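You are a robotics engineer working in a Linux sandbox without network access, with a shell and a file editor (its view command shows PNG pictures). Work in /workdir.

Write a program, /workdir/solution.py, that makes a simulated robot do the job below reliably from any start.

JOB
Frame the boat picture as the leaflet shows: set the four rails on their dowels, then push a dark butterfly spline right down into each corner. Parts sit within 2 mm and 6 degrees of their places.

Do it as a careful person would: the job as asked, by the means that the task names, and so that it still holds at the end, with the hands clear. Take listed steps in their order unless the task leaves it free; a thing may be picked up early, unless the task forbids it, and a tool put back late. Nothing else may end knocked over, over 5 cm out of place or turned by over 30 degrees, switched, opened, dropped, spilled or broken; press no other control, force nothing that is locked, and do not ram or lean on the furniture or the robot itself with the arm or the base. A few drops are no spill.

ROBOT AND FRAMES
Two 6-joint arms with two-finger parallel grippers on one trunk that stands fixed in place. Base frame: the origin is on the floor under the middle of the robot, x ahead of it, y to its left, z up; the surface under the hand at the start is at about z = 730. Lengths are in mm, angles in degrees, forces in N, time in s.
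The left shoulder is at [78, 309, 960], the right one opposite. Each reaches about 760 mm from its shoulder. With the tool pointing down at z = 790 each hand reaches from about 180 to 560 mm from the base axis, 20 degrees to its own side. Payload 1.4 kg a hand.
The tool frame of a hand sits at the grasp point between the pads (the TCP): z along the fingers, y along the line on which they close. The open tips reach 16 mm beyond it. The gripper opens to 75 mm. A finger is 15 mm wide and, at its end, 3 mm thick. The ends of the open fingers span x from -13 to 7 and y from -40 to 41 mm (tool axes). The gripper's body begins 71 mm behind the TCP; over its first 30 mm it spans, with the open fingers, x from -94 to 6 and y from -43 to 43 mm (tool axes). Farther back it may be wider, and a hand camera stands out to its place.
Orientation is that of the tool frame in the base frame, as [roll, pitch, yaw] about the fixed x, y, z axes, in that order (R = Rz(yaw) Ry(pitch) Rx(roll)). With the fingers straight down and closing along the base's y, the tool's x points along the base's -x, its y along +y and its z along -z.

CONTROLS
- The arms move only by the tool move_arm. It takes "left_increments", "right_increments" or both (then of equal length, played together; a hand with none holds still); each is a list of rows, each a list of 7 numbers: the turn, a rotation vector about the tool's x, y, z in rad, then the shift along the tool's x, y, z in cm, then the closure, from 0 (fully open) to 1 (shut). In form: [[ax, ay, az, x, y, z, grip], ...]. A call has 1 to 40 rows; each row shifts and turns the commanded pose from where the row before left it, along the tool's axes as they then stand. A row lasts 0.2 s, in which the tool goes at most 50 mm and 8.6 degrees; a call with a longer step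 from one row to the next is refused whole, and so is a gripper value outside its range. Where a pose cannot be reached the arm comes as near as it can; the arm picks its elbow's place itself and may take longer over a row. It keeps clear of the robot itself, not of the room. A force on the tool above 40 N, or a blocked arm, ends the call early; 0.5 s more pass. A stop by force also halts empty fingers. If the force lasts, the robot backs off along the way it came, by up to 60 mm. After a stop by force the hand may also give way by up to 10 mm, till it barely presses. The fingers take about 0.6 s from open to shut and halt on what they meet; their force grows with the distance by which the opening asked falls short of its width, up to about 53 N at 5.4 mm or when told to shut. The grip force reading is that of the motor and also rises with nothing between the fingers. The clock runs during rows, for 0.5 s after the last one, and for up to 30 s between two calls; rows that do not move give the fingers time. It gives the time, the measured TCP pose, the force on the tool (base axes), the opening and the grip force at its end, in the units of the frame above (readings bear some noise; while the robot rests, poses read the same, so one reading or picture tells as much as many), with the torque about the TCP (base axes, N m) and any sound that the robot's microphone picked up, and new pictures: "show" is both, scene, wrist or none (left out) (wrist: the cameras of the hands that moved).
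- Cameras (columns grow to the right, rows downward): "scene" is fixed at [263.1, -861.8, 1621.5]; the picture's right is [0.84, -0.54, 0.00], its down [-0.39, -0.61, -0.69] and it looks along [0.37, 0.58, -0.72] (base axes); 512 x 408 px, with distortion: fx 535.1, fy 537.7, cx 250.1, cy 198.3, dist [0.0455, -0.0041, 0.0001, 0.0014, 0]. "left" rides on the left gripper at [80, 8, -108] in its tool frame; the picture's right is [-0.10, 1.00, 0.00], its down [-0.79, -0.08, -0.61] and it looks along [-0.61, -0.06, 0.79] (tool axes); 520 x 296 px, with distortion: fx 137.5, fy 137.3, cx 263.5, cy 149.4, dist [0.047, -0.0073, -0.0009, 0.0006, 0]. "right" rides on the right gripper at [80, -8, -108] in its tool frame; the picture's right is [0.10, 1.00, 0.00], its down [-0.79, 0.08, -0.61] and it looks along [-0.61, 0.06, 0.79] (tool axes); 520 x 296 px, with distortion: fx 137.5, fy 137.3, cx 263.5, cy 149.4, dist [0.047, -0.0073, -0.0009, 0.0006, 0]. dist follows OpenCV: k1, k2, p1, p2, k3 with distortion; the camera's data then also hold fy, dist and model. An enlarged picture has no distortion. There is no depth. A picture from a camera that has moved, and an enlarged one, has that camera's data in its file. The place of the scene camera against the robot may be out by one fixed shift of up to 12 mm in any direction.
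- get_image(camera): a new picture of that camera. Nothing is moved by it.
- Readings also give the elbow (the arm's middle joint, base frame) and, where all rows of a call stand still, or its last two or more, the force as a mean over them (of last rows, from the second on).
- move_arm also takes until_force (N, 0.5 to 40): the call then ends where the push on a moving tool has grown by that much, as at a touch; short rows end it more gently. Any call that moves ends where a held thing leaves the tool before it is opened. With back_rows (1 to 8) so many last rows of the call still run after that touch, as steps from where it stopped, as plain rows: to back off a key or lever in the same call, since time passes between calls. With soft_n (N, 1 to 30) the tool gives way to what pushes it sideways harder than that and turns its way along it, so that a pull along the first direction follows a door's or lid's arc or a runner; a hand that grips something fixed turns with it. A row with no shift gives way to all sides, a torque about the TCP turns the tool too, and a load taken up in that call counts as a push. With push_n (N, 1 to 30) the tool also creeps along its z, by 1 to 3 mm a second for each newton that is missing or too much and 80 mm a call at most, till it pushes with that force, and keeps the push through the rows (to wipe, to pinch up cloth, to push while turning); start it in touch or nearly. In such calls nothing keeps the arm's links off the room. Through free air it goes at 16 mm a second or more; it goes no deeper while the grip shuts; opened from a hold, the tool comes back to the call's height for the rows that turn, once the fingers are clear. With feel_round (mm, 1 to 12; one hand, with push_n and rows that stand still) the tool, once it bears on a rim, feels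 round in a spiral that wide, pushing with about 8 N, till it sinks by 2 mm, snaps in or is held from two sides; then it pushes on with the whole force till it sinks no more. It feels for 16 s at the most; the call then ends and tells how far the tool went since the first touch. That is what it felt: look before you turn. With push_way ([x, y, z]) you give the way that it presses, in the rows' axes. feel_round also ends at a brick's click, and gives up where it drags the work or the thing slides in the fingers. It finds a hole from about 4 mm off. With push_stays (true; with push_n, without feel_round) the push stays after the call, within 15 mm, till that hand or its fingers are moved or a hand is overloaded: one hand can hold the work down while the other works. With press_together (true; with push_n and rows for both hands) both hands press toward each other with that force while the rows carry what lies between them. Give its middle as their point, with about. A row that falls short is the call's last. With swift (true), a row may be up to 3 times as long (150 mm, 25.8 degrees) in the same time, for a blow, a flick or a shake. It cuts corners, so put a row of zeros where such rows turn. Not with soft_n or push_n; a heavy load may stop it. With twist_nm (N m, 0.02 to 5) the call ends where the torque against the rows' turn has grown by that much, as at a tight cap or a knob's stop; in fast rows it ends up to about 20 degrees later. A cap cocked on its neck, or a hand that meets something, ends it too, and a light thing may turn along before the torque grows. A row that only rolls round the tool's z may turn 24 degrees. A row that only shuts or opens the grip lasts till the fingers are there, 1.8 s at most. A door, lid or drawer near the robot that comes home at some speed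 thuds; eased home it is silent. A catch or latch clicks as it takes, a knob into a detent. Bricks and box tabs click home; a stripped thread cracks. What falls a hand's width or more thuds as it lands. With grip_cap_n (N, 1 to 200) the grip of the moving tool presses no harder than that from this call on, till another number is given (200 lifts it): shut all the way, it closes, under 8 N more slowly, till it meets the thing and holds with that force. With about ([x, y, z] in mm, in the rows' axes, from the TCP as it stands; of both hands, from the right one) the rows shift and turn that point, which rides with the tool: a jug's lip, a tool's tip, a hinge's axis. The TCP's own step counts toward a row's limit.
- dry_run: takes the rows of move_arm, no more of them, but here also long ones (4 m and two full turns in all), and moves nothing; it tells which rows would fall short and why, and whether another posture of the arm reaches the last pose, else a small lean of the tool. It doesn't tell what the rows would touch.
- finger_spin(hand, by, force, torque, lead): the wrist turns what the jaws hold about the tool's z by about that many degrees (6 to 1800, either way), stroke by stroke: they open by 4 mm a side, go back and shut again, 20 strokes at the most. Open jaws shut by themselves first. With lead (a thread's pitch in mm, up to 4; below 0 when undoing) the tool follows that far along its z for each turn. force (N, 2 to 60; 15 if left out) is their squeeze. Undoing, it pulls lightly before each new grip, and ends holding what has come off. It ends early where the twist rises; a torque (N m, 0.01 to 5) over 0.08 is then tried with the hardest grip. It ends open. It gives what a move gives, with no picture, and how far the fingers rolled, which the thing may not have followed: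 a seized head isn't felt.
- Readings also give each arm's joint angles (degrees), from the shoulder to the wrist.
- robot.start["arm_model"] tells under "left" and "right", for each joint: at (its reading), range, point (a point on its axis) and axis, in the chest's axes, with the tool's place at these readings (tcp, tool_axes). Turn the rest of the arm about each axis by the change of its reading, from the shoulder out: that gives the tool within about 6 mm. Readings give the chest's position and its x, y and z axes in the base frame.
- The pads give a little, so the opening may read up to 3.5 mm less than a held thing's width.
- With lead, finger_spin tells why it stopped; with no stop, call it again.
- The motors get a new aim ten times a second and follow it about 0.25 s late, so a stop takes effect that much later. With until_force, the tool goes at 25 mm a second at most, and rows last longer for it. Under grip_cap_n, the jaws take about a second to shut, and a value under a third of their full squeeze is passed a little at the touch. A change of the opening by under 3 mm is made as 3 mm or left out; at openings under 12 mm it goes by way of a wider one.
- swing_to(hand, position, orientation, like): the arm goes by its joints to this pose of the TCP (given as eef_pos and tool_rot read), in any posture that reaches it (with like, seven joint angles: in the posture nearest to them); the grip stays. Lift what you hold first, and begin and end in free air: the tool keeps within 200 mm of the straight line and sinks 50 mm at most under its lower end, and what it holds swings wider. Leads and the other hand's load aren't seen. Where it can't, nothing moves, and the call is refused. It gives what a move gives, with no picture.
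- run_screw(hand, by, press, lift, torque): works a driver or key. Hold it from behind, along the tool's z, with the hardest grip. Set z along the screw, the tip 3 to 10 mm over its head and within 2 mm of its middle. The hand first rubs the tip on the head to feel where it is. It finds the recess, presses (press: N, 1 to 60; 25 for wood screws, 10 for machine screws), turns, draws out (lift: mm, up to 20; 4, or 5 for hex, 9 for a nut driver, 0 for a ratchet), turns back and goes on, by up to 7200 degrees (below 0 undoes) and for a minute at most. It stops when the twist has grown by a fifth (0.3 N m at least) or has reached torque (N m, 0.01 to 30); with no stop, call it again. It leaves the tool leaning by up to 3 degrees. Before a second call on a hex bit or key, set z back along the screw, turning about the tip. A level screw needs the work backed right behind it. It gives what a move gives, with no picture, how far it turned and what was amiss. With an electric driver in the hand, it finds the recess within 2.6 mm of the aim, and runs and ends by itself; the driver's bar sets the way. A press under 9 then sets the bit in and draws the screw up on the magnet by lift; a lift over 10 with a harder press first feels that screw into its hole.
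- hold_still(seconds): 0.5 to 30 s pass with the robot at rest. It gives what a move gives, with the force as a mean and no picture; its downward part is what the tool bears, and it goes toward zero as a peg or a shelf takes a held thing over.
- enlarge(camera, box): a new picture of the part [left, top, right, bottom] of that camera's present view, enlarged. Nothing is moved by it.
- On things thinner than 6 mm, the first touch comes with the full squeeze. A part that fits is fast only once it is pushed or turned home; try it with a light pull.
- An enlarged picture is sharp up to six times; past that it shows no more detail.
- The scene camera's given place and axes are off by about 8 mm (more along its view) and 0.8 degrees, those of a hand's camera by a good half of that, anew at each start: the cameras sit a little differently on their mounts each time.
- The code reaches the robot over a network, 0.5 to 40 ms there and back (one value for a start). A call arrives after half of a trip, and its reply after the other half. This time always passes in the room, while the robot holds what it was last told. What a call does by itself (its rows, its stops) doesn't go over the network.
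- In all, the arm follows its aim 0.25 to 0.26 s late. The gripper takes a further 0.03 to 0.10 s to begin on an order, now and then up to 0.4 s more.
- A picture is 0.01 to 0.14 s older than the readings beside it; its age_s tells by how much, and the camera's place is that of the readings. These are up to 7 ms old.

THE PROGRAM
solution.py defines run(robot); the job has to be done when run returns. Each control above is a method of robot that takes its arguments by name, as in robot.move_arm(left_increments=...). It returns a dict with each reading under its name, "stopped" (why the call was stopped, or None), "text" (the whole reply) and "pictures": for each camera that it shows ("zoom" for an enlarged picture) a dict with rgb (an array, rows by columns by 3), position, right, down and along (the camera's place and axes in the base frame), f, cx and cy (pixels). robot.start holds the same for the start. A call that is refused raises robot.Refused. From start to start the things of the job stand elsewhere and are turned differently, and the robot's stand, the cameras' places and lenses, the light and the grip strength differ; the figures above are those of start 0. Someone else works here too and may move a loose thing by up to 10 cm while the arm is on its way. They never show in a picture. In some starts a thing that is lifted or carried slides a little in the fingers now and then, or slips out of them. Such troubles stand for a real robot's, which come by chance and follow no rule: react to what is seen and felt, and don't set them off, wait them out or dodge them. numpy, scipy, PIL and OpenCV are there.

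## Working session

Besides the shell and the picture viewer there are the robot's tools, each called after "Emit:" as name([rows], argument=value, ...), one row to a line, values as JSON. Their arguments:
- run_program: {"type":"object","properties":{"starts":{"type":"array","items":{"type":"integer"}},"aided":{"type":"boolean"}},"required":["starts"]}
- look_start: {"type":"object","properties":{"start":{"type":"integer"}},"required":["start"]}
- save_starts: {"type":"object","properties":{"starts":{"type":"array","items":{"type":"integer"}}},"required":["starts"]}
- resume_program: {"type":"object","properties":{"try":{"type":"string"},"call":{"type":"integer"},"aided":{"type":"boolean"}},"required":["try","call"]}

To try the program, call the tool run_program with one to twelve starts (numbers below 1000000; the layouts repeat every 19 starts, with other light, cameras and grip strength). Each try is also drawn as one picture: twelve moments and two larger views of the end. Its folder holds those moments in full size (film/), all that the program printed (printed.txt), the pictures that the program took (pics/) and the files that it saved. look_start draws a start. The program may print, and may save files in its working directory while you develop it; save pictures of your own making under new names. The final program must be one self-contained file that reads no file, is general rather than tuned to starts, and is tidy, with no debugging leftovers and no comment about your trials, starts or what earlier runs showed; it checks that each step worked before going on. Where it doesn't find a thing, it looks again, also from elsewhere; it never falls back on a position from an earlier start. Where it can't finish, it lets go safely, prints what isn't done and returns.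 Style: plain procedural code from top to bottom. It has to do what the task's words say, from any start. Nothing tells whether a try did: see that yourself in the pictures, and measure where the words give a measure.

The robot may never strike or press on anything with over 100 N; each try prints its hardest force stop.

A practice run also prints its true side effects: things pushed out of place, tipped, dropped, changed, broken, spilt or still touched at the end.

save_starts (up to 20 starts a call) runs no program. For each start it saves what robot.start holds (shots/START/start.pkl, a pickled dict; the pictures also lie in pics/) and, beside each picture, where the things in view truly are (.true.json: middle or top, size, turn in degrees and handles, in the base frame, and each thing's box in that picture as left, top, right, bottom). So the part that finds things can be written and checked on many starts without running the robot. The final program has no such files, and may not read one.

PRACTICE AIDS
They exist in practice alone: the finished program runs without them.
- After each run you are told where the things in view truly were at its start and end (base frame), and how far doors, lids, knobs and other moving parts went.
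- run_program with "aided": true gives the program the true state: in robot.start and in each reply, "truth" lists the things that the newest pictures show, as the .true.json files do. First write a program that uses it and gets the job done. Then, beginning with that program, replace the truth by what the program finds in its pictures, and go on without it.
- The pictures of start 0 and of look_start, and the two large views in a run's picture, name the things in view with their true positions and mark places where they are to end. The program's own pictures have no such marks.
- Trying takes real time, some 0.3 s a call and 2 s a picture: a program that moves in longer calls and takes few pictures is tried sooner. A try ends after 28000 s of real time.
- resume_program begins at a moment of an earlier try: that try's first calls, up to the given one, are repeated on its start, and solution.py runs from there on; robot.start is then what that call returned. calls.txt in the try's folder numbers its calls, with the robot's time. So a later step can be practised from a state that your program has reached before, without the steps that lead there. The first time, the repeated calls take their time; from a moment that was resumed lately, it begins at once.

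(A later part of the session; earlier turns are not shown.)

```bash
cd /workdir; cat src/a_head.py src/b_arm.py
```

```text
"""Frame the boat picture: four rails onto their dowels, then a spline into each corner.

Lengths are in mm and angles in degrees. Poses are 4 x 4 matrices in the base frame.
Everything is found with the hand cameras, by fitting the edges of the parts' shapes.
"""
import functools
import itertools
import math
from types import SimpleNamespace

import cv2
import numpy as np
from scipy.ndimage import gaussian_filter1d

HANDS = ("left", "right")
SIDE = {"left": 1, "right": -1}

# The robot and all that is learnt about the scene during one run.
W = SimpleNamespace()


# ---------------------------------------------------------------- poses

def rx(deg):
    c, s = math.cos(math.radians(deg)), math.sin(math.radians(deg))
    return np.array([[1, 0, 0], [0, c, -s], [0, s, c]])


def ry(deg):
    c, s = math.cos(math.radians(deg)), math.sin(math.radians(deg))
    return np.array([[c, 0, s], [0, 1, 0], [-s, 0, c]])


def rz(deg):
    c, s = math.cos(math.radians(deg)), math.sin(math.radians(deg))
    return np.array([[c, -s, 0], [s, c, 0], [0, 0, 1]])


def pose(R=None, p=(0, 0, 0)):
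    T = np.eye(4)
    if R is not None:
        T[:3, :3] = R
    T[:3, 3] = p
    return T


def inv(T):
    return pose(T[:3, :3].T, -T[:3, :3].T @ T[:3, 3])


def apply(T, points):
    return np.asarray(points, float) @ T[:3, :3].T + T[:3, 3]


def shifted(T, by):
    return pose(T[:3, :3], T[:3, 3] + by)


def raised(T, by):
    return shifted(T, (0, 0, by))


def from_vector(v):
    """Pose from a shift and a rotation vector (rad)."""
    return pose(cv2.Rodrigues(np.array(v[3:], float))[0], v[:3])


def to_vector(T):
    R = T[:3, :3]
    axis = np.array([R[2, 1] - R[1, 2], R[0, 2] - R[2, 0], R[1, 0] - R[0, 1]]) / 2
    sine = np.linalg.norm(axis)
    return np.r_[T[:3, 3], axis * math.atan2(sine, (np.trace(R) - 1) / 2) / max(sine, 1e-12)]


def apart(A, B):
    """Distance and angle between two poses."""
    cosine = (np.trace(A[:3, :3].T @ B[:3, :3]) - 1) / 2
    return np.linalg.norm(A[:3, 3] - B[:3, 3]), math.degrees(math.acos(np.clip(cosine, -1, 1)))


def bearing(v):
    return math.degrees(math.atan2(v[1], v[0]))


def tilt(v):
    """Angle between a line and the vertical."""
    return math.degrees(math.atan2(math.hypot(v[0], v[1]), abs(v[2])))


def flat(v):
    return np.array([v[0], v[1], 0.0])


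def unit(v):
    return np.asarray(v, float) / max(np.linalg.norm(v), 1e-9)


def pointing_down(yaw, pitch=0, roll=0):
    """Tool axes with x along yaw; a positive pitch brings the camera's side down."""
    return rz(yaw) @ rx(180 + roll) @ ry(-pitch)


# ---------------------------------------------------------------- arms

UPPER_ARM, FOREARM, WRIST = 264.0, np.array([-60.0, 0, 245]), 74.0
FLANGE_TO_TCP = np.array([44, 0, 166.3])
FULL_OPENING = 75.0


def arm_base(hand):
    return W.chest + (60, 300 * SIDE[hand], 0)


def forward(hand, q):
    """Tool pose for the six joint angles."""
    R = rz(q[0])
    p = arm_base(hand) + R[:, 0] * 20
    R = R @ ry(q[1])
    p = p + R[:, 2] * UPPER_ARM
    R = R @ ry(q[2])
    p = p + R @ FOREARM
    R = R @ ry(q[3])
    p = p + R[:, 2] * WRIST
    R = R @ rx(q[4]) @ rz(q[5])
    return pose(R, p + R @ FLANGE_TO_TCP)


def joints_for(hand, T):
    """Joint angles for a tool pose; beyond the arm's length the elbow's angle goes on falling."""
    w = T[:3, 3] - T[:3, :3] @ FLANGE_TO_TCP - arm_base(hand)
    swing = bearing(w)
    M = rz(-swing) @ T[:3, :3]
    dip = math.atan2(M[0, 2], M[2, 2]) % (2 * math.pi)
    u = math.hypot(w[0], w[1]) - 20 - WRIST * math.sin(dip)
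    v = w[2] - WRIST * math.cos(dip)
    fore = math.hypot(FOREARM[0], FOREARM[2])
    cosine = (u * u + v * v - UPPER_ARM ** 2 - fore ** 2) / (2 * UPPER_ARM * fore)
    bend = math.acos(max(cosine, -1)) if cosine < 1 else 1 - cosine
    shoulder = math.atan2(u, v) - math.atan2(fore * math.sin(bend), UPPER_ARM + fore * math.cos(bend))
    elbow = bend + math.atan2(-FOREARM[0], FOREARM[2])
    side = math.asin(max(-1, min(1, -M[1, 2])))
    return np.r_[swing, np.degrees([shoulder, elbow, dip - shoulder - elbow, side, math.atan2(M[1, 0], M[1, 1])])]


def seat_error(hand, errors):
    """How the arm's base is shifted and tilted. Its errors are six joint offsets, a shift and a tilt."""
    base = pose(None, arm_base(hand))
    return base @ pose(rx(errors[9]) @ ry(errors[10]), errors[6:9]) @ inv(base)


def set_errors(hand, errors):
    W.errors[hand], W.unseat[hand] = errors, inv(seat_error(hand, errors))


def corrected(hand, read, q, errors):
    """The true pose of a tool that is read, or commanded, at a pose with the joint angles q."""
    return seat_error(hand, errors) @ forward(hand, q + errors[:6]) @ inv(forward(hand, q)) @ read


def motor_angles(hand, T):
    return joints_for(hand, W.unseat[hand] @ T) - W.errors[hand][:6]


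def slack(hand, T):
    """How many degrees the joints have to spare at a pose; below zero it is out of reach."""
    q = motor_angles(hand, T)
    return min(q[2] - 29, 150 - q[2], 85 - abs(q[3]), 70 - abs(q[4]), 115 - abs(q[5]))


def call(name, **arguments):
    reply = getattr(W.robot, name)(**arguments)
    if "t" in reply:
        W.now = reply
    return reply


def read_pose(hand):
    roll, pitch, yaw = W.now[hand + "_tool_rot"]
    return pose(rz(yaw) @ ry(pitch) @ rx(roll), W.now[hand + "_eef_pos"])


def read_joints(hand):
    a, s = W.now[hand + "_joint angles"], -SIDE[hand]
    return np.array([s * a[0], a[1], a[3], a[4], s * (a[5] - 90), s * a[6]])


def tool_pose(hand):
    return corrected(hand, read_pose(hand), read_joints(hand), W.errors[hand])


def aimed_pose(hand):
    return corrected(hand, W.aim[hand], joints_for(hand, W.aim[hand]), W.errors[hand])


def opening(hand):
    return W.now[hand + "_gripper_width"]


def play(hand, aims, rest=1, **options):
    """Command the aims row by row. False if the robot stopped early."""
    rows, at = [], W.aim[hand]
    for aim in aims:
        v = to_vector(inv(at) @ aim)
        rows.append([*map(float, v[3:]), *map(float, v[:3] / 10), W.closure[hand]])
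        at = aim
    rows += [[0.0] * 6 + [W.closure[hand]]] * rest
    for first in range(0, len(rows), 40):
        reply = call("move_arm", **{hand + "_increments": rows[first:first + 40]}, **options)
        if reply["stopped"]:
            call("hold_still", seconds=0.5)
            W.aim[hand] = read_pose(hand)
            return False
    W.aim[hand] = at
    return True


def path_to(hand, start, goal, speed):
    """Aims from start to goal: the wrist swings round the arm's base and the tool's height changes evenly."""
    q0, q1 = joints_for(hand, start), joints_for(hand, goal)
    base = arm_base(hand)
    r0, r1 = (np.linalg.norm((apply(T, -FLANGE_TO_TCP) - base)[:2]) for T in (start, goal))
    count = max(1, math.ceil(apart(start, goal)[0] / speed))
    while True:
        aims = []
        for s in np.arange(1, count) / count:
            q = q0 + s * (q1 - q0)
            R = forward(hand, q)[:3, :3]
            p = base + rz(q[0])[:, 0] * (r0 + s * (r1 - r0)) + R @ FLANGE_TO_TCP
            aims.append(pose(R, (p[0], p[1], start[2, 3] + s * (goal[2, 3] - start[2, 3]))))
        aims.append(goal)
        steps = [apart(a, b) for a, b in zip([start] + aims, aims)]
        excess = max(max(d / 45, angle / min(8, speed / 4 + 1)) for d, angle in steps)
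        if excess <= 1 or count > 150:
            return aims
        count = math.ceil(count * excess)


def move(hand, *goals, speed=30, rest=1):
    """Take the tool through the goals, at so many mm a row."""
    aims = [W.aim[hand]]
    for goal in goals:
        q = motor_angles(hand, goal)
        q[2] = max(q[2], 20)
        aims += path_to(hand, aims[-1], forward(hand, q), speed)
    return play(hand, aims[1:], rest)


def nudge(hand, goal):
    """Shift the aim toward what the tool still lacks to a goal nearby. The last few mm count
    half, because the joints make up part of them by themselves."""
    lack = to_vector(inv(tool_pose(hand)) @ goal)
    lack[:3] -= 0.45 * np.clip(lack[:3], -4, 4)
    lack[3:] *= 0.7
    return play(hand, path_to(hand, W.aim[hand], W.aim[hand] @ from_vector(lack), 6))


def settle(hand, goal, within=1.0):
    """Make up for friction and sag until the tool is at a goal. False if something is in its way."""
    for step in range(6):
        distance, angle = apart(tool_pose(hand), goal)
        note("      settle", (tool_pose(hand) - goal)[:3, 3], angle, (aimed_pose(hand) - goal)[:3, 3], W.now[hand + "_contact_force"])  #dev
        if max(distance, angle) < within + 0.3 * max(step - 1, 0):
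            return True
        if not nudge(hand, goal) or apart(tool_pose(hand), aimed_pose(hand))[0] > 11:
            return False
    return apart(tool_pose(hand), goal)[0] < 5


def lift(hand, by, speed=8):
    return play(hand, path_to(hand, W.aim[hand], raised(W.aim[hand], by), speed))


def slide(hand, shift):
    """Drag what the fingers have along the table, then ease off the pull."""
    start, aim = tool_pose(hand)[:3, 3], W.aim[hand]
    for _ in range(int(np.linalg.norm(shift) / 22) + 3):
        lack = start + shift - tool_pose(hand)[:3, 3]
        note("      slide", lack, apart(tool_pose(hand), aim)[1], W.now[hand + "_contact_force"], opening(hand))  #dev
        step = flat(lack) * min(1, 22 / max(np.linalg.norm(lack), 1)) + (0, 0, 0.6 * lack[2])
        if np.linalg.norm(lack) < 4:
            break
        if not play(hand, path_to(hand, W.aim[hand], shifted(W.aim[hand], step), 8), rest=0):
            return
    eased = shifted(aim, flat(tool_pose(hand)[:3, 3] - start) + (0, 0, (W.aim[hand] - aim)[2, 3]))
    play(hand, path_to(hand, W.aim[hand], eased, 8))


def set_opening(hand, width):
    W.closure[hand] = float(np.clip(1 - width / FULL_OPENING, 0, 1))
    play(hand, [], rest=3)
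```

```bash
cd /workdir; cat src/c_cam.py src/d_shapes.py
```

```text
# ---------------------------------------------------------------- pictures and edge fitting

ANY, DARK, YELLOW = 0, 1, 2      # kinds of edge: any contrast, dark inside, yellow inside

# Corners of a finger in the tool frame, with y counted outward from its pad.
FINGER_OUTLINE = np.array([(-49.1, 1.8, -35), (-10.4, -0.3, 11.8), (3.6, 0.1, 16), (4.5, 2.9, 16),
                           (5.1, 7.6, -12.6), (5.5, 23.9, -52)])
FINGER_HULL = np.vstack([FINGER_OUTLINE, [(5.5, 0, -64), (5.5, 27, -64), (-70, 0, -64), (-10.4, 3, 11.8)]])
PALM_HULL = np.array([(x, y, z) for x in (7, -94) for y in (-52, 52) for z in (-57, -75)], float)


def camera_pose(picture):
    return pose(np.array([picture["right"], picture["down"], picture["along"]]).T, picture["position"])


def finger(points, sign, width):
    return (points + (0, width / 2, 0)) * (1, sign, 1)


def pixels(view, points):
    """Pixels of points that are given in the camera's frame."""
    return points[:, :2] / np.maximum(points[:, 2:], 1) * view.f + view.centre


def project(view, points):
    return pixels(view, apply(inv(view.T), points))


def cast(view, pixel, z):
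    """Where the ray through a pixel meets the level z."""
    ray = view.T[:3, :3] @ np.r_[(pixel - view.centre) / view.f, 1]
    return view.T[:3, 3] + ray * (z - view.T[2, 3]) / min(ray[2], -1e-3)


def fill_hull(mask, points, value=1):
    corners = cv2.convexHull(np.round(np.clip(points, -5000, 5000) * 8).astype(np.int32))
    cv2.fillConvexPoly(mask, corners, value, shift=3)


def snap(hand, points):
    """An enlarged picture from a hand's camera that holds the given points."""
    raw = W.robot.start["pictures"][hand]
    height, width = raw["rgb"].shape[:2]
    seen = apply(inv(tool_pose(hand) @ W.mount[hand]), points)
    slant = seen[:, :2] / np.maximum(seen[:, 2:], 10)
    slant *= 1 + 0.04 * np.minimum((slant ** 2).sum(1, keepdims=True), 2)
    spots = np.clip(slant * raw["f"] + (raw["cx"], raw["cy"]), 0, (width, height))
    size = np.array([width, height]) * np.clip((np.ptp(spots, axis=0) / (width, height)).max(), 1 / 6, 0.8)
    corner = np.clip((spots.min(0) + spots.max(0) - size) / 2, 0, (width, height) - size)
    box = [int(round(v)) for v in (*corner, *(corner + size))]
    picture = call("enlarge", camera=hand, box=box)["pictures"]["zoom"]
    view = SimpleNamespace(hand=hand, rgb=picture["rgb"], f=picture["f"], width=opening(hand),
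                           centre=np.array([picture["cx"], picture["cy"]]) - 0.5,
                           light=(picture["rgb"].astype(np.float32) / 255) ** 2.2,
                           read=read_pose(hand), joints=read_joints(hand), tool=tool_pose(hand))
    view.T = view.tool @ W.mount[hand]
    view.covered = np.zeros(view.rgb.shape[:2], np.uint8)
    for hull in (finger(FINGER_HULL, 1, view.width), finger(FINGER_HULL, -1, view.width), PALM_HULL):
        fill_hull(view.covered, pixels(view, apply(inv(W.mount[hand]), hull)))
    view.covered = cv2.dilate(view.covered, np.ones((7, 7), np.uint8))
    return view


def line(a, b, spacing, kind=ANY, trim=1.0):
    """Edge samples from a to b: rows of point, direction and kind."""
    a, b = np.array(a, float), np.array(b, float)
    length = np.linalg.norm(b - a)
    count = max(1, round((length - 2 * trim) / spacing))
    along = trim + (np.arange(count) + 0.5) / count * (length - 2 * trim)
    way = (b - a) / length
    return np.c_[a + along[:, None] * way, np.tile(way, (count, 1)), np.full(count, kind)]


def ring(polygon, z, spacing, kind=ANY, trim=1.0):
    return np.vstack([line((*a, z), (*b, z), spacing, kind, trim)
                      for a, b in zip(polygon, np.roll(polygon, -1, 0))])


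def arc(centre, radius, z, angles, kind):
    c, s, zero = np.cos(angles), np.sin(angles), 0 * angles
    return np.c_[centre[0] + radius * c, centre[1] + radius * s, zero + z, -s, c, zero, zero + kind]


def rectangle(a, b, centre=(0, 0)):
    return np.array([(-a, -b), (a, -b), (a, b), (-a, b)], float) + centre


def prism_corners(polygon, low, high):
    return np.array([(*corner, z) for z in (low, high) for corner in polygon])


def hidden(points, eye, polygon, low, high):
    """Which points an upright prism hides from the eye."""
    def cross(a, b):
        return a[..., 0] * b[..., 1] - a[..., 1] * b[..., 0]

    ray = eye - points
    rise = np.where(abs(ray[:, 2]) < 1e-6, 1e-6, ray[:, 2])
    ta, tb = (low + 0.05 - points[:, 2]) / rise, (high - 0.05 - points[:, 2]) / rise
    t0 = np.maximum(np.minimum(ta, tb), 0.6 / np.linalg.norm(ray, axis=1))
    t1 = np.minimum(np.maximum(ta, tb), 1)
    u = polygon[None] - (points[:, :2] + t0[:, None] * ray[:, :2])[:, None]
    v = np.roll(u, -1, 1)
    e = ((t1 - t0)[:, None] * ray[:, :2])[:, None]
    crosses = (cross(e, u) * cross(e, v) < 0) & (cross(u, v) * cross(u - e, v - e) < 0)
    spans = ((u[..., 1] > 0) != (v[..., 1] > 0)) & (cross(u, v) * (v[..., 1] - u[..., 1]) > 0)
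    return (t1 > t0) & (crosses.any(1) | (spans.sum(1) % 2 == 1))


def find_edges(view, in_camera, samples, reach):
    """Search across each sample for its edge. Gives the samples in sight and, for each,
    the edge's pixel, the edge's normal and a weight that is zero where none was found."""
    height, width = view.covered.shape
    seen = apply(in_camera, samples[:, :3])
    at = pixels(view, seen)
    whole = np.clip(at, 0, (width - 1, height - 1)).astype(int)
    keep = (seen[:, 2] > 20) & (at > 3).all(1) & (at < (width - 4, height - 4)).all(1)
    keep &= view.covered[whole[:, 1], whole[:, 0]] == 0
    samples, at = samples[keep], at[keep]
    if not len(samples):
        return samples, at, at, np.zeros(0)
    way = pixels(view, apply(in_camera, samples[:, :3] + 0.1 * samples[:, 3:6])) - at
    way /= np.linalg.norm(way, axis=1, keepdims=True) + 1e-9
    normal = np.c_[-way[:, 1], way[:, 0]]
    across = np.arange(-int(reach) - 3, int(reach) + 3.1, 0.5)
    profile = 0
    for k in (-1, 0, 1):
        grid = ((at + k * way)[:, None] + across[None, :, None] * normal[:, None]).astype(np.float32)
        profile += cv2.remap(view.light, grid, None, cv2.INTER_LINEAR, borderMode=cv2.BORDER_REPLICATE) / 3

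    def slope(values):
        d = 2 * gaussian_filter1d(values, 1.4, axis=1, order=1, mode="nearest")
        kind = samples[:, 6:7]
        return np.where(kind == DARK, d.mean(2),
                        np.where(kind == YELLOW, d[..., 2], np.sqrt((d * d).mean(2))))

    sharp, strength = slope(profile), slope(np.sqrt(profile ** (1 / 2.2) * 255 + 4))
    peak = np.zeros(sharp.shape, bool)
    peak[:, 1:-1] = (sharp[:, 1:-1] >= sharp[:, :-2]) & (sharp[:, 1:-1] > sharp[:, 2:])
    merit = np.sqrt(np.maximum(strength, 0)) * np.exp(-(across / reach) ** 2)
    merit *= peak & (abs(across) <= reach) & (strength > 0.08)
    i, j = np.arange(len(samples)), np.clip(merit.argmax(1), 1, len(across) - 2)
    a, b, c = sharp[i, j - 1], sharp[i, j], sharp[i, j + 1]
    shift = across[j] + 0.25 * (a - c) / np.minimum(a - 2 * b + c, -1e-6)
    weight = np.where(merit.max(1) > 0, np.minimum(strength[i, j] / 0.5, 1), 0)
    return samples, at + normal * shift[:, None], normal, weight


def fit(views, edges, T, reach, spread=(20, 20, 20, 10, 10, 10), blockers=(), expected=None):
    """Move the pose T until a shape's edges lie on those in the views.

    edges(view, eye, coarse) gives the shape's edges that show from an eye in its own frame;
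    reach is how far off T may be, in mm; spread says how far the pose may stray from the
    expected one along and about its own axes; blockers are prisms in front, with their poses.
    """
    expected = T if expected is None else expected
    prior = np.diag(1 / np.r_[spread[:3], np.radians(spread[3:])] ** 2)
    scales = [view.f / np.linalg.norm(view.T[:3, 3] - T[:3, 3]) for view in views]
    reaches = [reach]
    while reaches[-1] * max(scales) > 2:
        reaches.append(reaches[-1] * 0.7)
    for reach in [reach] + reaches + [0]:
        matches = []
        for view, scale in zip(views, scales):
            samples = edges(view, apply(inv(T), view.T[:3, 3]), reach > 2.5)
            for place, prism in blockers:
                samples = samples[~hidden(apply(inv(place) @ T, samples[:, :3]),
                                          apply(inv(place), view.T[:3, 3]), *prism)]
            search = max(2.0, reach * scale)
            matches.append((view, search, *find_edges(view, inv(view.T) @ T, samples, search)))
        for step in range(4):
            normal_matrix, pull = prior.copy(), -prior @ to_vector(inv(expected) @ T)
            hits = total = 0
            for view, search, samples, found, normal, weight in matches:
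                in_camera = inv(view.T) @ T
                seen = apply(in_camera, samples[:, :3])
                miss = ((found - pixels(view, seen)) * normal).sum(1)
                gradient = np.c_[normal, -(normal * seen[:, :2]).sum(1) / seen[:, 2]] * view.f / seen[:, 2:]
                gradient = gradient @ in_camera[:3, :3]
                J = np.c_[gradient, np.cross(samples[:, :3], gradient)]
                scatter = max(0.5, search * 0.5 * 0.7 ** step)
                trust = weight / (1 + (miss / scatter) ** 2) ** 2 / max(1, scatter) ** 2
                normal_matrix += J.T @ (J * trust[:, None])
                pull += J.T @ (miss * trust)
                hits += ((abs(miss) < 1) & (weight > 0)).sum()
                total += len(miss)
            T = T @ from_vector(np.linalg.solve(normal_matrix, pull))
    return SimpleNamespace(T=T, score=hits / max(total, 20), hits=hits, certainty=normal_matrix)


def top_down(view, image, z, corner, shape, cell):
    """An image of the view laid onto the level z: rows go along y, columns along x."""
    lens = np.array([[view.f, 0, view.centre[0]], [0, view.f, view.centre[1]], [0, 0, 1]])
    plane = np.array([[cell, 0, corner[0]], [0, cell, corner[1]], [0, 0, z], [0, 0, 1]])
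    in_camera = inv(view.T)[:3] @ plane
    laid = cv2.warpPerspective(image, lens @ in_camera, shape[::-1],
                               flags=cv2.INTER_LINEAR | cv2.WARP_INVERSE_MAP)
    rows, columns = np.ogrid[:shape[0], :shape[1]]
    laid[in_camera[2, 0] * columns + in_camera[2, 1] * rows + in_camera[2, 2] < 20] = 0
    return laid


# ---------------------------------------------------------------- shapes

# The picture's frame lies in the middle of its base's top, with x along the long sides.
BASE, BASE_THICKNESS, BASE_HEIGHT = (110, 91), 11, 13
MAT, MAT_TOP = (82, 63.2), 2.2
KEY_PITCH, KEY_TOP, KEY_BLOCK = 19.24, 12.85, (66.5, 47.5)
DOWEL_RADIUS, DOWEL_TOP = 2.95, 14.5
DOWELS = np.array([(sx * x, sy * y) for x, y in ((52, 77), (96, 33)) for sx in (1, -1) for sy in (1, -1)], float)
BOARD_HALF, BOARD_HEIGHT = 123, 9

MAT_EDGES = ring(rectangle(*MAT), MAT_TOP, 3, YELLOW)
BASE_EDGES = np.vstack([ring(rectangle(*BASE), z, 4) for z in (0, -BASE_THICKNESS)])
KEY_EDGES = np.vstack([ring(rectangle(6.52, 6.94, (i * KEY_PITCH, j * KEY_PITCH)), KEY_TOP, 4, trim=2)
                       for i in range(-3, 4) for j in range(-2, 3)])


def dowel_edges(centre, eye):
    facing = math.atan2(eye[1] - centre[1], eye[0] - centre[0])
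    a, b = (centre + DOWEL_RADIUS * np.array([math.cos(t), math.sin(t)])
            for t in (facing + math.pi / 2, facing - math.pi / 2))
    fan, top = np.linspace(-0.8, 0.8, 5), DOWEL_TOP - 1.9
    return np.vstack([line((*a, 0), (*a, top), 2, DARK), line((*b, top), (*b, 0), 2, DARK),
                      arc(centre, DOWEL_RADIUS, 0, facing + fan, DARK)])


def picture_edges(view, eye, coarse):
    """The edges of the picture and of the rails that sit on it."""
    mat, samples = MAT_EDGES.copy(), []
    if not coarse:
        samples += [BASE_EDGES, KEY_EDGES] + [dowel_edges(centre, eye) for centre in DOWELS]
    for kind, index in W.seated:
        if kind in RAILS:
            slot, rail = SLOTS[kind][index], all_edges(kind)
            rail = rail[(rail[:, 2] > -7) | (rail[:, 1] > -13)]
            samples.append(np.c_[apply(slot, rail[:, :3]), rail[:, 3:6] @ slot[:3, :3].T, rail[:, 6]])
            mat[apply(inv(slot), mat[:, :3])[:, 1] > -14.5, 6] = ANY
    samples = np.vstack([mat, *samples])
    samples = samples[~hidden(samples[:, :3], eye, rectangle(*BASE), -BASE_THICKNESS, 0)]
    return samples[~hidden(samples[:, :3], eye, rectangle(64, 45), 0, KEY_TOP - 0.5)]


def finger_edges(view, eye, coarse):
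    samples = []
    for sign in (1, -1):
        corners = finger(FINGER_OUTLINE, sign, view.width)
        for a, b, count in zip(corners, corners[1:], (20, 6, 6, 14, 20)):
            length = np.linalg.norm(a - b)
            samples.append(line(*((a, b) if sign < 0 else (b, a)), 0.8 * length / count, DARK, 0.1 * length))
    return np.vstack(samples)


def rail_outline(length):
    """A rail from above: mitred ends with a dovetail notch each, the long outer side at +y."""
    end = np.array([(-28.44, -14), (-20.08, -5.62), (-30.05, 0.12), (-20.18, 10), (-14.45, 0.02), (-0.5, 14)])
    end += (length / 2, 0)
    return np.vstack([end, end[::-1] * (-1, 1)])


def bow_tie(length, end, waist):
    return np.array([(length, -end), (length, end), (0, waist), (-length, end), (-length, -end), (0, -waist)], float)


RAILS, KINDS = ("long", "short"), ("long", "short", "spline")
HALF_SIZE = {"long": np.array([109.5, 14, 7]), "short": np.array([90.5, 14, 7]), "spline": np.array([11, 6.5, 12])}
HOLE_AT = {"long": 52, "short": 33}
SPLINE_BODY, SPLINE_FACE = bow_tie(11, 6.5, 3.5), bow_tie(9.8, 4.94, 2.27)
SPLINE_CORNERS = np.vstack([prism_corners(SPLINE_BODY, -10, 10), prism_corners(SPLINE_FACE, -12, 12)])
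PRISMS = {"long": [(rail_outline(220), -7, 7)], "short": [(rail_outline(182), -7, 7)],
          "spline": [(SPLINE_BODY * 0.995, -10, 10), (SPLINE_FACE, -12, 12)]}

# Where the parts belong, in the picture's frame.
SLOTS = {"long": [pose(rz(a), rz(a) @ (0, 77, 7)) for a in (0, 180)],
         "short": [pose(rz(a), rz(a) @ (0, 96, 7)) for a in (90, 270)],
         "spline": [pose(rz(-45 * sx * sy), (93 * sx, 74 * sy, 12)) for sx in (1, -1) for sy in (1, -1)]}


@functools.cache
def all_edges(kind):
    if kind == "spline":
        rings = [ring(polygon, sign * z, 0.9, trim=0.7)
                 for polygon, z in ((SPLINE_BODY, 10), (SPLINE_FACE, 12)) for sign in (1, -1)]
        return np.vstack(rings + [line((*corner, -10), (*corner, 10), 0.9, trim=0.5) for corner in SPLINE_BODY])
    outline = PRISMS[kind][0][0]
    holes = [arc((sign * HOLE_AT[kind], 0), 3.4, 7, np.arange(20) * math.pi / 10, DARK) for sign in (1, -1)]
    return np.vstack([ring(outline, 7, 2), ring(outline, -7, 3), *holes]
                     + [line((*corner, -7), (*corner, 7), 3) for corner in outline])


def edges_of(kind):
    samples = all_edges(kind)

    def edges(view, eye, coarse):
        shown = samples
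        for prism in PRISMS[kind]:
            shown = shown[~hidden(shown[:, :3], eye, *prism)]
        return shown
    return edges


EDGES = {kind: edges_of(kind) for kind in PRISMS}


def box_corners(kind, T, margin=0):
    x, y, z = HALF_SIZE[kind] + margin
    return apply(T, prism_corners(rectangle(x, y), -z, z))
```

```bash
cd /workdir; cat src/e_look.py
```

```text
# ---------------------------------------------------------------- looking and calibrating

TABLE = 730.0            # the arms are calibrated against the table's top, which is given this height
STAND_FRONT = 175        # the hands stay ahead of the robot's own stand
FAR_LIMIT = 610          # and, when only looking, short of what stands at the back of the table
TRAVEL_HEIGHT = TABLE + 80
MAP_CORNER, MAP_CELL, MAP_SHAPE = np.array([120.0, -760]), 2.0, (760, 390)


def other(hand):
    return HANDS[hand == HANDS[0]]


def nearer_hand(point):
    return "left" if point[1] > 0 else "right"


def rest_pose(hand):
    return pose(pointing_down(180 + 25 * SIDE[hand]), (300, 470 * SIDE[hand], TABLE + 200))


def glide(hand, goal, speed):
    """Go to a pose by way of a height that clears everything on the table; a load is kept level."""
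    start, goals = aimed_pose(hand), []
    if np.linalg.norm((goal - start)[:2, 3]) > 12 or apart(start, goal)[1] > 8:
        first, last = (raised(T, max(TRAVEL_HEIGHT - T[2, 3], 0)) for T in (start, goal))
        goals = [first, last]
        if W.held and W.held.kind in RAILS:
            swing = (motor_angles(hand, last) - motor_angles(hand, first)) @ (1, 0, 0, 0, 0, -1)
            swing += (bearing(last[:, 1]) - bearing(first[:, 1]) - swing + 180) % 360 - 180
            count = int(abs(swing) / 30) + 1
            goals[1:1] = [pose(rz(s * swing) @ first[:3, :3], ((1 - s) * first + s * last)[:3, 3])
                          for s in np.arange(1, count) / count]
    return move(hand, *goals, goal, speed=speed, rest=2)


def stow(hand):
    if apart(aimed_pose(hand), rest_pose(hand))[0] > 30:
        glide(hand, rest_pose(hand), 40)


def travel(hand, goal):
    stow(other(hand))
    return glide(hand, goal, 25 if W.held else 35)


def viewpoints(hand, point, distance):
    """Reachable tool poses that show a point above the fingertips, the steepest views first."""
    outward = bearing(point - arm_base(hand))
    found = []
    for turn, pitch, roll in itertools.product(range(-90, 91, 30), range(-30, 41, 10), range(-30, 31, 10)):
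        R = pointing_down(outward + 180 + turn, pitch, roll)
        ray = R @ unit((-0.33, 0, 1))
        T = pose(R, point - distance * ray - R @ W.mount[hand][:3, 3])
        if (T[2, 3] > TABLE + 70 and STAND_FRONT + 80 < T[0, 3] < FAR_LIMIT
                and T[1, 3] * SIDE[hand] > -170 and slack(hand, T) > 2):
            found.append((tilt(ray) + 0.08 * abs(turn) + 0.25 * abs(roll) + 0.1 * abs(pitch), T))
    return [T for _, T in sorted(found, key=lambda entry: entry[0])]


def look_at(hand, point, distance, choice=0):
    """Bring the camera over a point, from farther off if need be. A later choice gives another angle."""
    for further in (0, 40, 90, 160, 250):
        options = viewpoints(hand, point, distance + further)
        if options:
            return travel(hand, options[11 * choice % min(len(options), 50)])
    return False


def square(point, radius):
    return np.array(point, float) + prism_corners(rectangle(radius, radius), 0, 0)


def tints(view):
    """How much redder than green, and greener than blue, each pixel is; shadows change neither."""
    rgb = cv2.GaussianBlur(view.rgb.astype(np.float32), (0, 0), 0.8) + 4
    return np.log(rgb[..., :2] / rgb[..., 1:]), rgb[..., 0]


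def colours(view):
    """Masks of the colours that matter, judged against the table's wood."""
    tint, red = tints(view)
    warm, rich = np.moveaxis(tint - W.wood[view.hand], 2, 0)
    rust, free = warm - 0.6 * rich, view.covered == 0
    return SimpleNamespace(yellow=free & (rich > 0.55) & (warm < 0.2) & (red > 70),
                           green=free & (warm < -0.13) & (rust < -0.06) & (rich > -0.32) & (red < 200),
                           brown=free & (rust > 0.075) & (warm > 0.02),
                           wood=free & (red > 70) & (rich > -0.11) & (rich < 0.5)
                           & (((warm > -0.08) & (rust < 0.075)) | (red > 240)))


def on_map(view, mask, z):
    return top_down(view, mask.astype(np.float32), z, MAP_CORNER, MAP_SHAPE, MAP_CELL)


def best_match(layer, stencil, radius, yaws, z):
    """The best match of a turned stencil to a layer of the map, and its pose."""
    around = np.dstack(np.meshgrid(*[np.arange(-radius, radius + 1, MAP_CELL)] * 2))
    best = (-1, None)
    for yaw in yaws:
        kernel = stencil(abs(around @ rz(yaw)[:2, :2])).astype(np.float32)
        _, match, _, at = cv2.minMaxLoc(cv2.filter2D(layer, -1, kernel, borderType=cv2.BORDER_CONSTANT))
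        if match > best[0]:
            best = (match, pose(rz(yaw), (*(MAP_CORNER + np.array(at) * MAP_CELL), z)))
    return best


def spot_picture(view):
    """The picture's rough pose, from the ring of yellow mat round the keys."""
    def stencil(local):
        return (2.0 * (local < np.add(MAT, 1)).all(2) - (local < np.add(BASE, -8)).all(2)
                - 1.5 * (local < np.add(KEY_BLOCK, -4)).all(2))

    z = TABLE + BASE_HEIGHT
    match, T = best_match(on_map(view, colours(view).yellow, z + MAT_TOP), stencil, 130, range(0, 180, 4), z)
    if match < 250:
        return None
    return T @ pose(rz(180)) if W.picture is not None and T[:3, 0] @ W.picture[:3, 0] < 0 else T


def key_layer(view, T, margin):
    """The contrast on the level of the keys' tops, laid out in the frame of a picture at T."""
    half, free = np.add(KEY_BLOCK, margin + 0.5).astype(int), 1 - view.covered
    if W.held:
        fill_hull(free, project(view, box_corners(W.held.kind, view.tool @ W.held.in_hand, 1)), 0)
    image = np.dstack([np.log(view.rgb + np.float32(20)), np.ones_like(free)]) * free[..., None]
    local = SimpleNamespace(f=view.f, centre=view.centre, T=inv(T) @ view.T)
    laid = top_down(local, image, KEY_TOP, -half, tuple(2 * half[::-1] + 1), 1)
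    fine, wide = (cv2.GaussianBlur(laid, (0, 0), sigma) + 1e-6 for sigma in (0.7, 6))
    return (fine[..., :3] / fine[..., 3:] - wide[..., :3] / wide[..., 3:]) * (fine[..., 3:] > 0.9)


def learn_keys(view, T):
    """Remember how the keys' tops look; unlike the mat's rim, they look the same with the rails on."""
    layer = key_layer(view, T, 0)
    rows, columns = (abs((np.arange(n) - n // 2 + KEY_PITCH / 2) % KEY_PITCH - KEY_PITCH / 2) < 6
                     for n in layer.shape[:2])
    W.keys = layer * (rows[:, None] & columns)[..., None]


def match_keys(view, T, margin=9):
    """The pose near T at which the keys in a view best match the remembered ones."""
    found = []
    for yaw in range(-6, 7, 2):
        turned = T @ pose(rz(yaw))
        _, match, _, at = cv2.minMaxLoc(cv2.matchTemplate(key_layer(view, turned, margin), W.keys, cv2.TM_CCORR))
        found.append((match, turned @ pose(None, (at[0] - margin, at[1] - margin, 0))))
    return max(found, key=lambda entry: entry[0])[1]


def fit_picture(views, T, reach, lean=0.3):
    """The picture's fit from a pose, behind the parts on it and the one in the hand; None if it is poor."""
    parts = [(kind, T @ SLOTS[kind][index]) for kind, index in W.seated]
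    if W.held:
        parts.append((W.held.kind, views[0].tool @ W.held.in_hand))
    result = fit(views, picture_edges, T, reach, (30, 30, 30, lean, lean, 15), blocking(parts))
    note("    picture", result.score, result.hits, to_vector(inv(T) @ result.T) * DEG)  #dev
    return result if result.score > 0.7 and result.hits > 70 else None


def blocking(parts):
    return [(T, prism) for kind, T in parts for prism in PRISMS[kind]]


def picture_fits(view, lean):
    """Fits of the picture in a wide view, first near its last place, then wherever its mat shows."""
    if W.keys is not None:
        yield fit_picture([view], match_keys(view, W.picture), 2.4, lean)
        yield fit_picture([view], W.picture, 4, lean)
    guess = spot_picture(view)
    if guess is not None:
        yield fit_picture([view], guess, 12, lean)
        if W.keys is not None:
            yield fit_picture([view], match_keys(view, guess), 2.4, lean)


def first_good(results, enough=0.85):
    """The first fit that is good enough, or else the best one."""
    best = None
    for result in filter(None, results):
        if best is None or result.score > best.score:
            best = result
        if best.score > enough:
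            break
    return best


def locate_picture(view, lean):
    best = first_good(picture_fits(view, lean))
    return best if best and best.score > 0.75 and best.hits > 200 else None


def follow_picture(view):
    """Update the picture's pose from a view. False if it doesn't show there."""
    result = locate_picture(view, 0.3)
    if result is not None:
        W.picture = pose(rz(bearing(result.T[:, 0])), result.T[:3, 3])
    return result is not None


def see_picture(hand):
    return follow_picture(snap(hand, apply(W.picture, prism_corners(rectangle(*np.add(BASE, 8)), 0, KEY_TOP))))


def calibrate_camera(hand):
    """Find how the camera sits on the hand from where it sees the fingers."""
    for attempt in range(3):
        travel(hand, pose(pointing_down(180, -25), (300 + 20 * attempt, (330 - 70 * attempt) * SIDE[hand], TABLE + 110)))
        views = []
        for width in (20, 48, FULL_OPENING):
            set_opening(hand, width)
            for depth in (-45, 0):
                corners = [(x, sign * (width / 2 + 12), z) for x, z in ((9, 22), (0, depth - 10)) for sign in (1, -1)]
                views.append(snap(hand, apply(tool_pose(hand), corners)))
        tint, red = (np.concatenate(layers) for layers in zip(*map(tints, views)))
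        W.wood[hand] = np.median(tint[(red > 110) & (red < 245) & (tint.sum(2) > 0.2)], 0)
        for view in views:
            view.T, view.covered = W.mount[hand], 0 * view.covered
        result = fit(views, finger_edges, pose(), 12, (6, 6, 6, 0.6, 0.6, 0.6))
        note("fingers", hand, result.score)  #dev
        if result.score > 0.6:
            W.mount[hand] = inv(result.T) @ W.mount[hand]
            return True
    return False


def solve_errors():
    """Fit both arms' errors to the sightings of the picture, which stood still at each of its places.
    Gives how badly the sightings agree."""
    places = sorted({sighting.place for sighting in W.sightings})
    last = [[s.T for s in W.sightings if s.place == place][-1] for place in places]
    x = np.r_[np.zeros(22), np.ravel([(*T[:2, 3], bearing(T[:, 0])) for T in last])]
    prior = np.r_[np.tile(1 / np.array([0.6, 0.8, 0.8, 2.5, 2.5, 3, 6, 6, 3, 0.5, 0.5]) ** 2, 2),
                  np.full(3 * len(places), 1e-9)]

    def miss(own, s):
        camera = corrected(s.view.hand, s.view.read, s.view.joints, own[:11]) @ W.mount[s.view.hand]
        picture = pose(rz(own[13]), (own[11], own[12], TABLE + BASE_HEIGHT))
        return to_vector(inv(s.T) @ s.view.T @ inv(camera) @ picture)

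    for tolerance in (1e6, 1e4, 300, 40, 40):
        normal_matrix, pull, misfit = np.diag(prior), -prior * x, prior @ x ** 2
        for s in W.sightings:
            own = np.r_[11 * HANDS.index(s.view.hand) + np.arange(11), 22 + 3 * places.index(s.place) + np.arange(3)]
            e = miss(x[own], s)
            J = np.array([miss(x[own] + 1e-3 * step, s) - e for step in np.eye(14)]).T / 1e-3
            play_in_joints = J[:, :6] * (0.2, 0.1, 0.1, 0.1, 0.15, 0.15)
            weight = np.linalg.inv(np.linalg.inv(s.certainty) + play_in_joints @ play_in_joints.T
                                   + np.diag([0.4] * 3 + [0.0015] * 3) ** 2)
            misfit += e @ weight @ e
            weight /= 1 + e @ weight @ e / tolerance
            normal_matrix[np.ix_(own, own)] += J.T @ weight @ J
            pull[own] -= J.T @ weight @ e
        x = x + np.linalg.solve(normal_matrix, pull)
    set_errors("left", x[:11])
    set_errors("right", x[11:22])
    W.picture = pose(rz(x[-1]), (x[-3], x[-2], TABLE + BASE_HEIGHT))
    return misfit


def sight_picture(view):
    """Find the picture in a view and improve the calibration by it. A sighting that disagrees
    with the earlier ones means that the picture has been moved."""
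    result = locate_picture(view, 8)
    if result is None:
        return False
    ray = (view.T - result.T)[:3, 3]
    clarity = result.hits * view.f * ray[2] ** 3 / np.linalg.norm(ray) ** 4
    if clarity > W.clarity:
        W.clarity = clarity
        learn_keys(view, result.T)
    W.sightings.append(SimpleNamespace(view=view, T=result.T, certainty=result.certainty, place=W.place))
    misfit = solve_errors()
    note("  sighting", view.hand, misfit - W.misfit, W.picture[:2, 3], bearing(W.picture[:, 0]))  #dev
    if misfit > W.misfit + 45:
        W.sightings[-1].place = W.place = W.place + 1
        misfit = solve_errors()
    W.misfit = misfit
    return True


def find_picture(hand, take=follow_picture):
    """Look for the picture where it was, then all over the middle of the table."""
    points = [] if W.picture is None else [(W.picture[:3, 3], 260, 150), (W.picture[:3, 3], 360, 260)]
    points += [(np.array([x, y * SIDE[hand], TABLE]), 380, 260)
               for x, y in ((580, 40), (430, 0), (700, 0), (560, 220), (560, -120))]
    return any(look_at(hand, point, distance) and take(snap(hand, square(point, radius)))
               for point, distance, radius in points)


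def calibrate_arm(hand, count):
    """Look at the picture with the wrist in postures as different as it can take."""
    options = [T for distance in (230, 280, 350) for T in viewpoints(hand, W.picture[:3, 3], distance)[:70]]
    if not options:
        return
    postures = np.array([joints_for(hand, T) for T in options]) * (1, 1, 1, 1, 1, 0.7)
    chosen = [0]
    while len(chosen) < count:
        chosen.append(np.linalg.norm(postures[:, None] - postures[chosen], axis=2).min(1).argmax())
    for index in sorted(chosen, key=lambda index: postures[index, 5]):
        travel(hand, options[index])
        if not sight_picture(snap(hand, square(W.picture[:3, 3], 150))):
            sight_picture(snap(hand, square(W.picture[:3, 3], 260)))
```

```bash
cd /workdir; cat src/f_find.py
```

```text
# ---------------------------------------------------------------- finding the parts

WOOD, GREEN = -1, 1      # what the map of surfaces holds
COMPASS = np.array([(math.cos(a), math.sin(a)) for a in np.arange(32) * math.pi / 16])
UPRIGHT = np.array([rz(yaw) for yaw in range(0, 180, 2)])
ANY_WAY_UP = np.array([rz(yaw) @ ry(pitch) @ rx(roll) for pitch in range(-90, 1, 6) for roll in range(-90, 90, 6)
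                       for yaw in np.arange(0, 360, 6 / max(math.cos(math.radians(pitch)), 0.05))])


def holes_in(view, z, point, radius):
    """Dark round spots with wood all round them, as points on the level z."""
    corner, shape = np.array(point[:2]) - radius, (2 * radius, 2 * radius)
    grey = np.log(view.rgb.astype(np.float32).mean(2) + 10) * (view.covered == 0)
    grey = cv2.GaussianBlur(top_down(view, grey, z, corner, shape, 1), (0, 0), 1.2)
    wood = top_down(view, colours(view).wood.astype(np.float32), z, corner, shape, 1)
    ways = np.round(7.5 * COMPASS[::4]).astype(int)
    depth = np.min([np.roll(grey, way, (0, 1)) for way in ways], 0) - grey
    depth *= (np.mean([np.roll(wood, way, (0, 1)) for way in ways], 0) > 0.7) & (grey > 1)
    spots = []
    for row, column in np.argwhere((depth > 0.22) & (depth == cv2.dilate(depth, np.ones((11, 11))))):
        patch = grey[max(row - 5, 0):row + 6, max(column - 5, 0):column + 6]
        if patch.shape == (11, 11):
            weight = np.maximum(grey[row, column] + 0.6 * depth[row, column] - patch, 0)
            centre = np.array([weight.sum(0), weight.sum(1)]) @ np.arange(-5, 6) / weight.sum()
            spots.append(np.r_[corner + (column, row) + centre, z])
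    return spots


def rails_in(view, point, radius):
    """Fits of the rails whose two holes show in a view, the best first."""
    found, eye = [], view.T[:3, 3]
    dowels = apply(W.picture, np.c_[DOWELS, np.full(8, 10)])
    for a, b in itertools.combinations(holes_in(view, TABLE + 20, point, radius), 2):
        if all(np.linalg.norm(dowels - hole, axis=1).min() < 15 for hole in (a, b)):
            continue
        for kind in RAILS:
            ratio = 2 * HOLE_AT[kind] / np.linalg.norm(a - b)
            middle = eye + ((a + b) / 2 - eye) * ratio - (0, 0, 7)
            if not TABLE - 12 < middle[2] < TABLE + 50:
                continue
            best = max((fit([view], EDGES[kind], pose(rz(bearing(a - b) + turn), middle), 4.5)
                        for turn in (0, 180)), key=lambda result: result.score)
            if 0.45 < best.score < 0.85:
                best = max([best] + [fit([view], EDGES[kind], best.T @ pose(rx(roll)), 4.5) for roll in (-14, 0, 14)],
                           key=lambda result: result.score)
            holes = project(view, apply(best.T, [(sign * HOLE_AT[kind], 0, 7) for sign in (1, -1)]))
            off = np.linalg.norm(holes[:, None] - project(view, np.array([a, b])), axis=2).min(1).max()
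            if (best.score > 0.7 and best.hits > 150 and rests(kind, best.T)
                    and off < 2.5 * view.f / np.linalg.norm(middle - eye)):
                found.append(SimpleNamespace(kind=kind, T=best.T, score=best.score, tries=0))
    return sorted(found, key=lambda part: -part.score)


def rests(kind, T):
    """Whether a part could be lying at a pose, on the table or on something flat."""
    return (TABLE - 9 < box_corners(kind, T)[:, 2].min() < TABLE + 36 and (kind == "spline" or tilt(T[:3, 2]) < 35)
            and distances(T[:3, 3], raised(W.picture, -20), (*np.add(BASE, 3), 23)) > 0)


def brown_blobs(view, z):
    """Patches with the colour and size of a spline: their places on the level z and their outlines."""
    scale = view.f / np.linalg.norm(cast(view, np.array(view.covered.shape[::-1]) / 2, z) - view.T[:3, 3])
    disc = cv2.getStructuringElement(cv2.MORPH_ELLIPSE, (2 * int(scale) + 1,) * 2)
    mask = cv2.morphologyEx(colours(view).brown.astype(np.uint8), cv2.MORPH_CLOSE, disc)
    blobs = []
    for outline in cv2.findContours(cv2.morphologyEx(mask, cv2.MORPH_OPEN, disc),
                                    cv2.RETR_EXTERNAL, cv2.CHAIN_APPROX_NONE)[0]:
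        outline = outline[:, 0]
        point = cast(view, outline.mean(0), z)
        ray = apply(inv(view.T), point)
        area = (cv2.contourArea(outline) + len(outline) / 2) * (ray[2] / view.f) ** 2 * unit(ray)[2]
        if 140 < area < 1000 and tilt(point - view.T[:3, 3]) < 60:
            blobs.append(SimpleNamespace(point=point, outline=outline))
    return blobs


def outline_poses(view, blob, near, turns, count):
    """The poses, among the given turns, at which a spline's outline best matches a blob's."""
    eye = view.T[:3, 3]
    ray = cast(view, blob.outline.mean(0), eye[2] - 100) - eye
    centre = eye + unit(ray) * np.linalg.norm(near - eye)
    across = unit(np.cross(ray, view.T[:3, 0]))
    ways = COMPASS @ np.array([across, np.cross(unit(ray), across)])
    rays = np.c_[(blob.outline - view.centre) / view.f, np.ones(len(blob.outline))] @ view.T[:3, :3].T
    distance = np.linalg.norm(centre - eye)
    extent = (rays / (rays @ unit(ray))[:, None] @ ways.T).max(0) * distance + 0.3 * distance / view.f
    corners = (SPLINE_CORNERS @ turns.transpose(0, 2, 1)).astype(np.float32)
    corners /= 1 + (corners @ unit(ray).astype(np.float32))[..., None] / distance
    model = (corners @ ways.T.astype(np.float32)).max(1)
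    centring = np.eye(len(ways)) - ways @ ways.T * 2 / len(ways)
    zoom = ((model @ centring) @ extent + 1000) / (((model @ centring) ** 2).sum(1) + 1000)
    misfit = abs((extent - zoom[:, None] * model) @ centring).mean(1) + 4 * abs(zoom - 1)
    poses = []
    for index in np.argsort(misfit)[:300]:
        if all(abs((T[:3, :3] * turns[index]).sum(0)).min() < 0.97 for T in poses):
            aside = (extent - zoom[index] * model[index]) @ ways * 2 / len(ways)
            poses.append(pose(turns[index], eye + (centre + aside - eye) / zoom[index]))
            if len(poses) == count:
                break
    return poses


def spline_fits(view, near, turns, count, blockers=()):
    """Fits of a spline to the brown patch nearest to a point."""
    blob = min(brown_blobs(view, near[2]), key=lambda blob: np.linalg.norm(blob.point - near), default=None)
    if blob is None or np.linalg.norm(blob.point - near) > 22:
        return []
    return [fit([view], EDGES["spline"], T, 0.9, (5, 5, 5, 4, 4, 4), blockers)
            for T in outline_poses(view, blob, near, turns, count)]


def straightened(kind, T):
    """A loose part's pose without the small tilts that come from the fit alone."""
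    if kind in RAILS:
        level = unit(np.cross((0, 0, 1), T[:3, 0]))
        if abs(T[2, 1]) > 0.13:
            return T
        return pose(np.array([T[:3, 0], level, np.cross(T[:3, 0], level)]).T, T[:3, 3])
    up = T[:3, abs(T[2, :3]).argmax()]
    if tilt(up) > 8:
        return T
    return pose(from_vector([0, 0, 0, *np.cross(up * np.sign(up[2]), (0, 0, 1))])[:3, :3] @ T[:3, :3], T[:3, 3])


def seated_parts():
    return [(kind, W.picture @ SLOTS[kind][index]) for kind, index in W.seated]


def overlap(part, kind, T):
    """Whether a part that was found is the one at a pose."""
    centre = abs(apply(inv(T), part.T[:3, 3]))
    if kind == "spline" or part.kind == "spline":
        return kind == part.kind and np.linalg.norm(flat((part.T - T)[:3, 3])) < 14
    return centre[0] < 110 and centre[1] < 14 and abs(T[:3, 0] @ part.T[:3, 0]) > 0.9


def take_stock(view, point, radius, on_keys=False):
    """Enter what a wide view shows: bare wood, boards and loose parts.
    Red keys look like splines from afar, so patches on the keys count only if asked for."""
    if W.held:
        fill_hull(view.covered, project(view, box_corners(W.held.kind, view.tool @ W.held.in_hand, 4)))
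    masks, eye = colours(view), view.T[:3, 3]
    rows, columns = np.ogrid[:MAP_SHAPE[0], :MAP_SHAPE[1]]
    steep = np.hypot(MAP_CORNER[0] + MAP_CELL * columns - eye[0],
                     MAP_CORNER[1] + MAP_CELL * rows - eye[1]) < 1.3 * (eye[2] - TABLE)
    W.surface[steep & (on_map(view, masks.wood, TABLE) > 0.6)] = WOOD
    W.surface[steep & (on_map(view, masks.green, TABLE + BOARD_HEIGHT) > 0.6)] = GREEN
    found = rails_in(view, point, radius)
    for blob in brown_blobs(view, TABLE + 17):
        local = abs(apply(inv(W.picture), cast(view, blob.outline.mean(0), TABLE + BASE_HEIGHT + KEY_TOP)))
        if (blob.point[0] > STAND_FRONT + 30 and beyond_base(nearer_hand(blob.point), blob.point) < 610
                and (on_keys or (local[:2] > np.add(KEY_BLOCK, 4)).any()) and abs(blob.point[1]) < 560
                and all(np.linalg.norm(blob.point - mistake) > 15 for mistake in W.mistakes)):
            found.append(SimpleNamespace(kind="spline", T=pose(None, blob.point), score=0, tries=0))
    for part in found:
        same = [known for known in W.parts if overlap(part, known.kind, known.T)]
        if (not any(overlap(part, *seated) for seated in seated_parts())
                and all(part.score > known.score for known in same)):
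            W.parts = [known for known in W.parts if not overlap(part, known.kind, known.T)] + [part]


def beyond_base(hand, point):
    return np.linalg.norm(flat(point - arm_base(hand)))


def find_boards():
    """The two green boards, from the map of surfaces."""
    def stencil(local):
        return 2.0 * (local < BOARD_HALF).all(2) - (local < BOARD_HALF + 16).all(2)

    left = (MAP_CORNER[1] + MAP_CELL * np.arange(MAP_SHAPE[0]))[:, None] > 0
    matches = [best_match(W.surface * half, stencil, 200, range(0, 90, 3), TABLE + BOARD_HEIGHT / 2)
               for half in (left, ~left)]
    W.boards = [T for match, T in matches if match > 3000]


def look_around(hand, point, choice=0, on_keys=False):
    point = np.array([point[0], point[1], TABLE])
    if look_at(hand, point, 340, choice):
        take_stock(snap(hand, square(point, 190)), point, 260, on_keys)


def loose(kind):
    return [part for part in W.parts if part.kind == kind]


def open_slots(kind):
    return [index for index in range(len(SLOTS[kind])) if (kind, index) not in W.seated]


def lacking():
    return [kind for kind in KINDS if len(loose(kind)) < len(open_slots(kind))]


def survey():
    """Look over the whole table; each survey does so from other angles."""
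    choice, W.surveys = W.surveys, W.surveys + 1
    W.mistakes = W.mistakes if choice % 3 else []
    for hand in sorted(HANDS, key=lambda hand: apart(aimed_pose(hand), rest_pose(hand))[0], reverse=True):
        for x, y in ((330, 110), (480, 140), (640, 170), (650, 300), (640, 430), (480, 400), (330, 380)):
            look_around(hand, (x, y * SIDE[hand]), choice)
    find_boards()
    for board in W.boards:
        if lacking():
            look_around(nearer_hand(board[:3, 3]), board[:2, 3] + (60, 0), choice)
    if choice and lacking():
        look_around(nearer_hand(W.picture[:3, 3]), W.picture[:3, 3], choice, on_keys=choice > 1)
    note("survey", [(p.kind, *p.T[:3, 3].round(), round(p.score, 2)) for p in W.parts], [b[:2, 3] for b in W.boards])  #dev


def close_views(hand, kind, T, margin=12):
    """Sharp pictures of a spline, or of each half of a rail."""
    if kind == "spline":
        return [snap(hand, box_corners(kind, T, margin))]
    half = HALF_SIZE[kind][0] / 2
    return [snap(hand, apply(T, prism_corners(rectangle(half - 12, 14 + margin, (sign * half, 0)), -7, 7)))
            for sign in (1, -1)]


def part_fits(views, part, anew):
    """Fits of a loose part, first from its last pose, then from poses near that or from its outline."""
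    others = blocking([(known.kind, known.T) for known in W.parts if known is not part and known.score]
                      + seated_parts())
    if part.kind in RAILS:
        for along, across in itertools.product((0, 4, -4), (0, 3, -3, 6, -6)):
            yield fit(views, EDGES[part.kind], part.T @ pose(None, (along, across, 0)), 3.5, blockers=others)
        return
    for reach in (1.2, 3) if part.score else ():
        yield fit(views, EDGES[part.kind], part.T, reach, blockers=others)
    for turns in [(UPRIGHT, 2), (ANY_WAY_UP, 8)] if anew else [(part.T[None, :3, :3], 1)]:
        yield from spline_fits(views[0], part.T[:3, 3], *turns, others)


def refit(hand, part, anew=False):
    """Measure a loose part from where the hand is."""
    results = part_fits(close_views(hand, part.kind, part.T), part, anew)
    best = first_good((result for result in results if rests(part.kind, result.T)), 0.9)
    note("  refit", part.kind, best and (best.score, best.hits, best.T[:3, 3], to_vector(inv(part.T) @ best.T) * DEG))  #dev
    if best is None or best.score < 0.72 or best.hits < 70:
        return False
    part.T, part.score = straightened(part.kind, best.T), best.score
    return True


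def forget(part):
    W.parts = [known for known in W.parts if known is not part]


def examine(part):
    """Take a close look at a part. If it isn't there, look round for it."""
    point = part.T[:3, 3]
    hand = nearer_hand(point)
    for choice in (0, 1):
        if look_at(hand, point, 230 if part.kind in RAILS else 190, choice) and refit(hand, part, anew=True):
            return True
    forget(part)
    W.mistakes.append(point)
    look_around(hand, point)
    find_boards()
    return False
```

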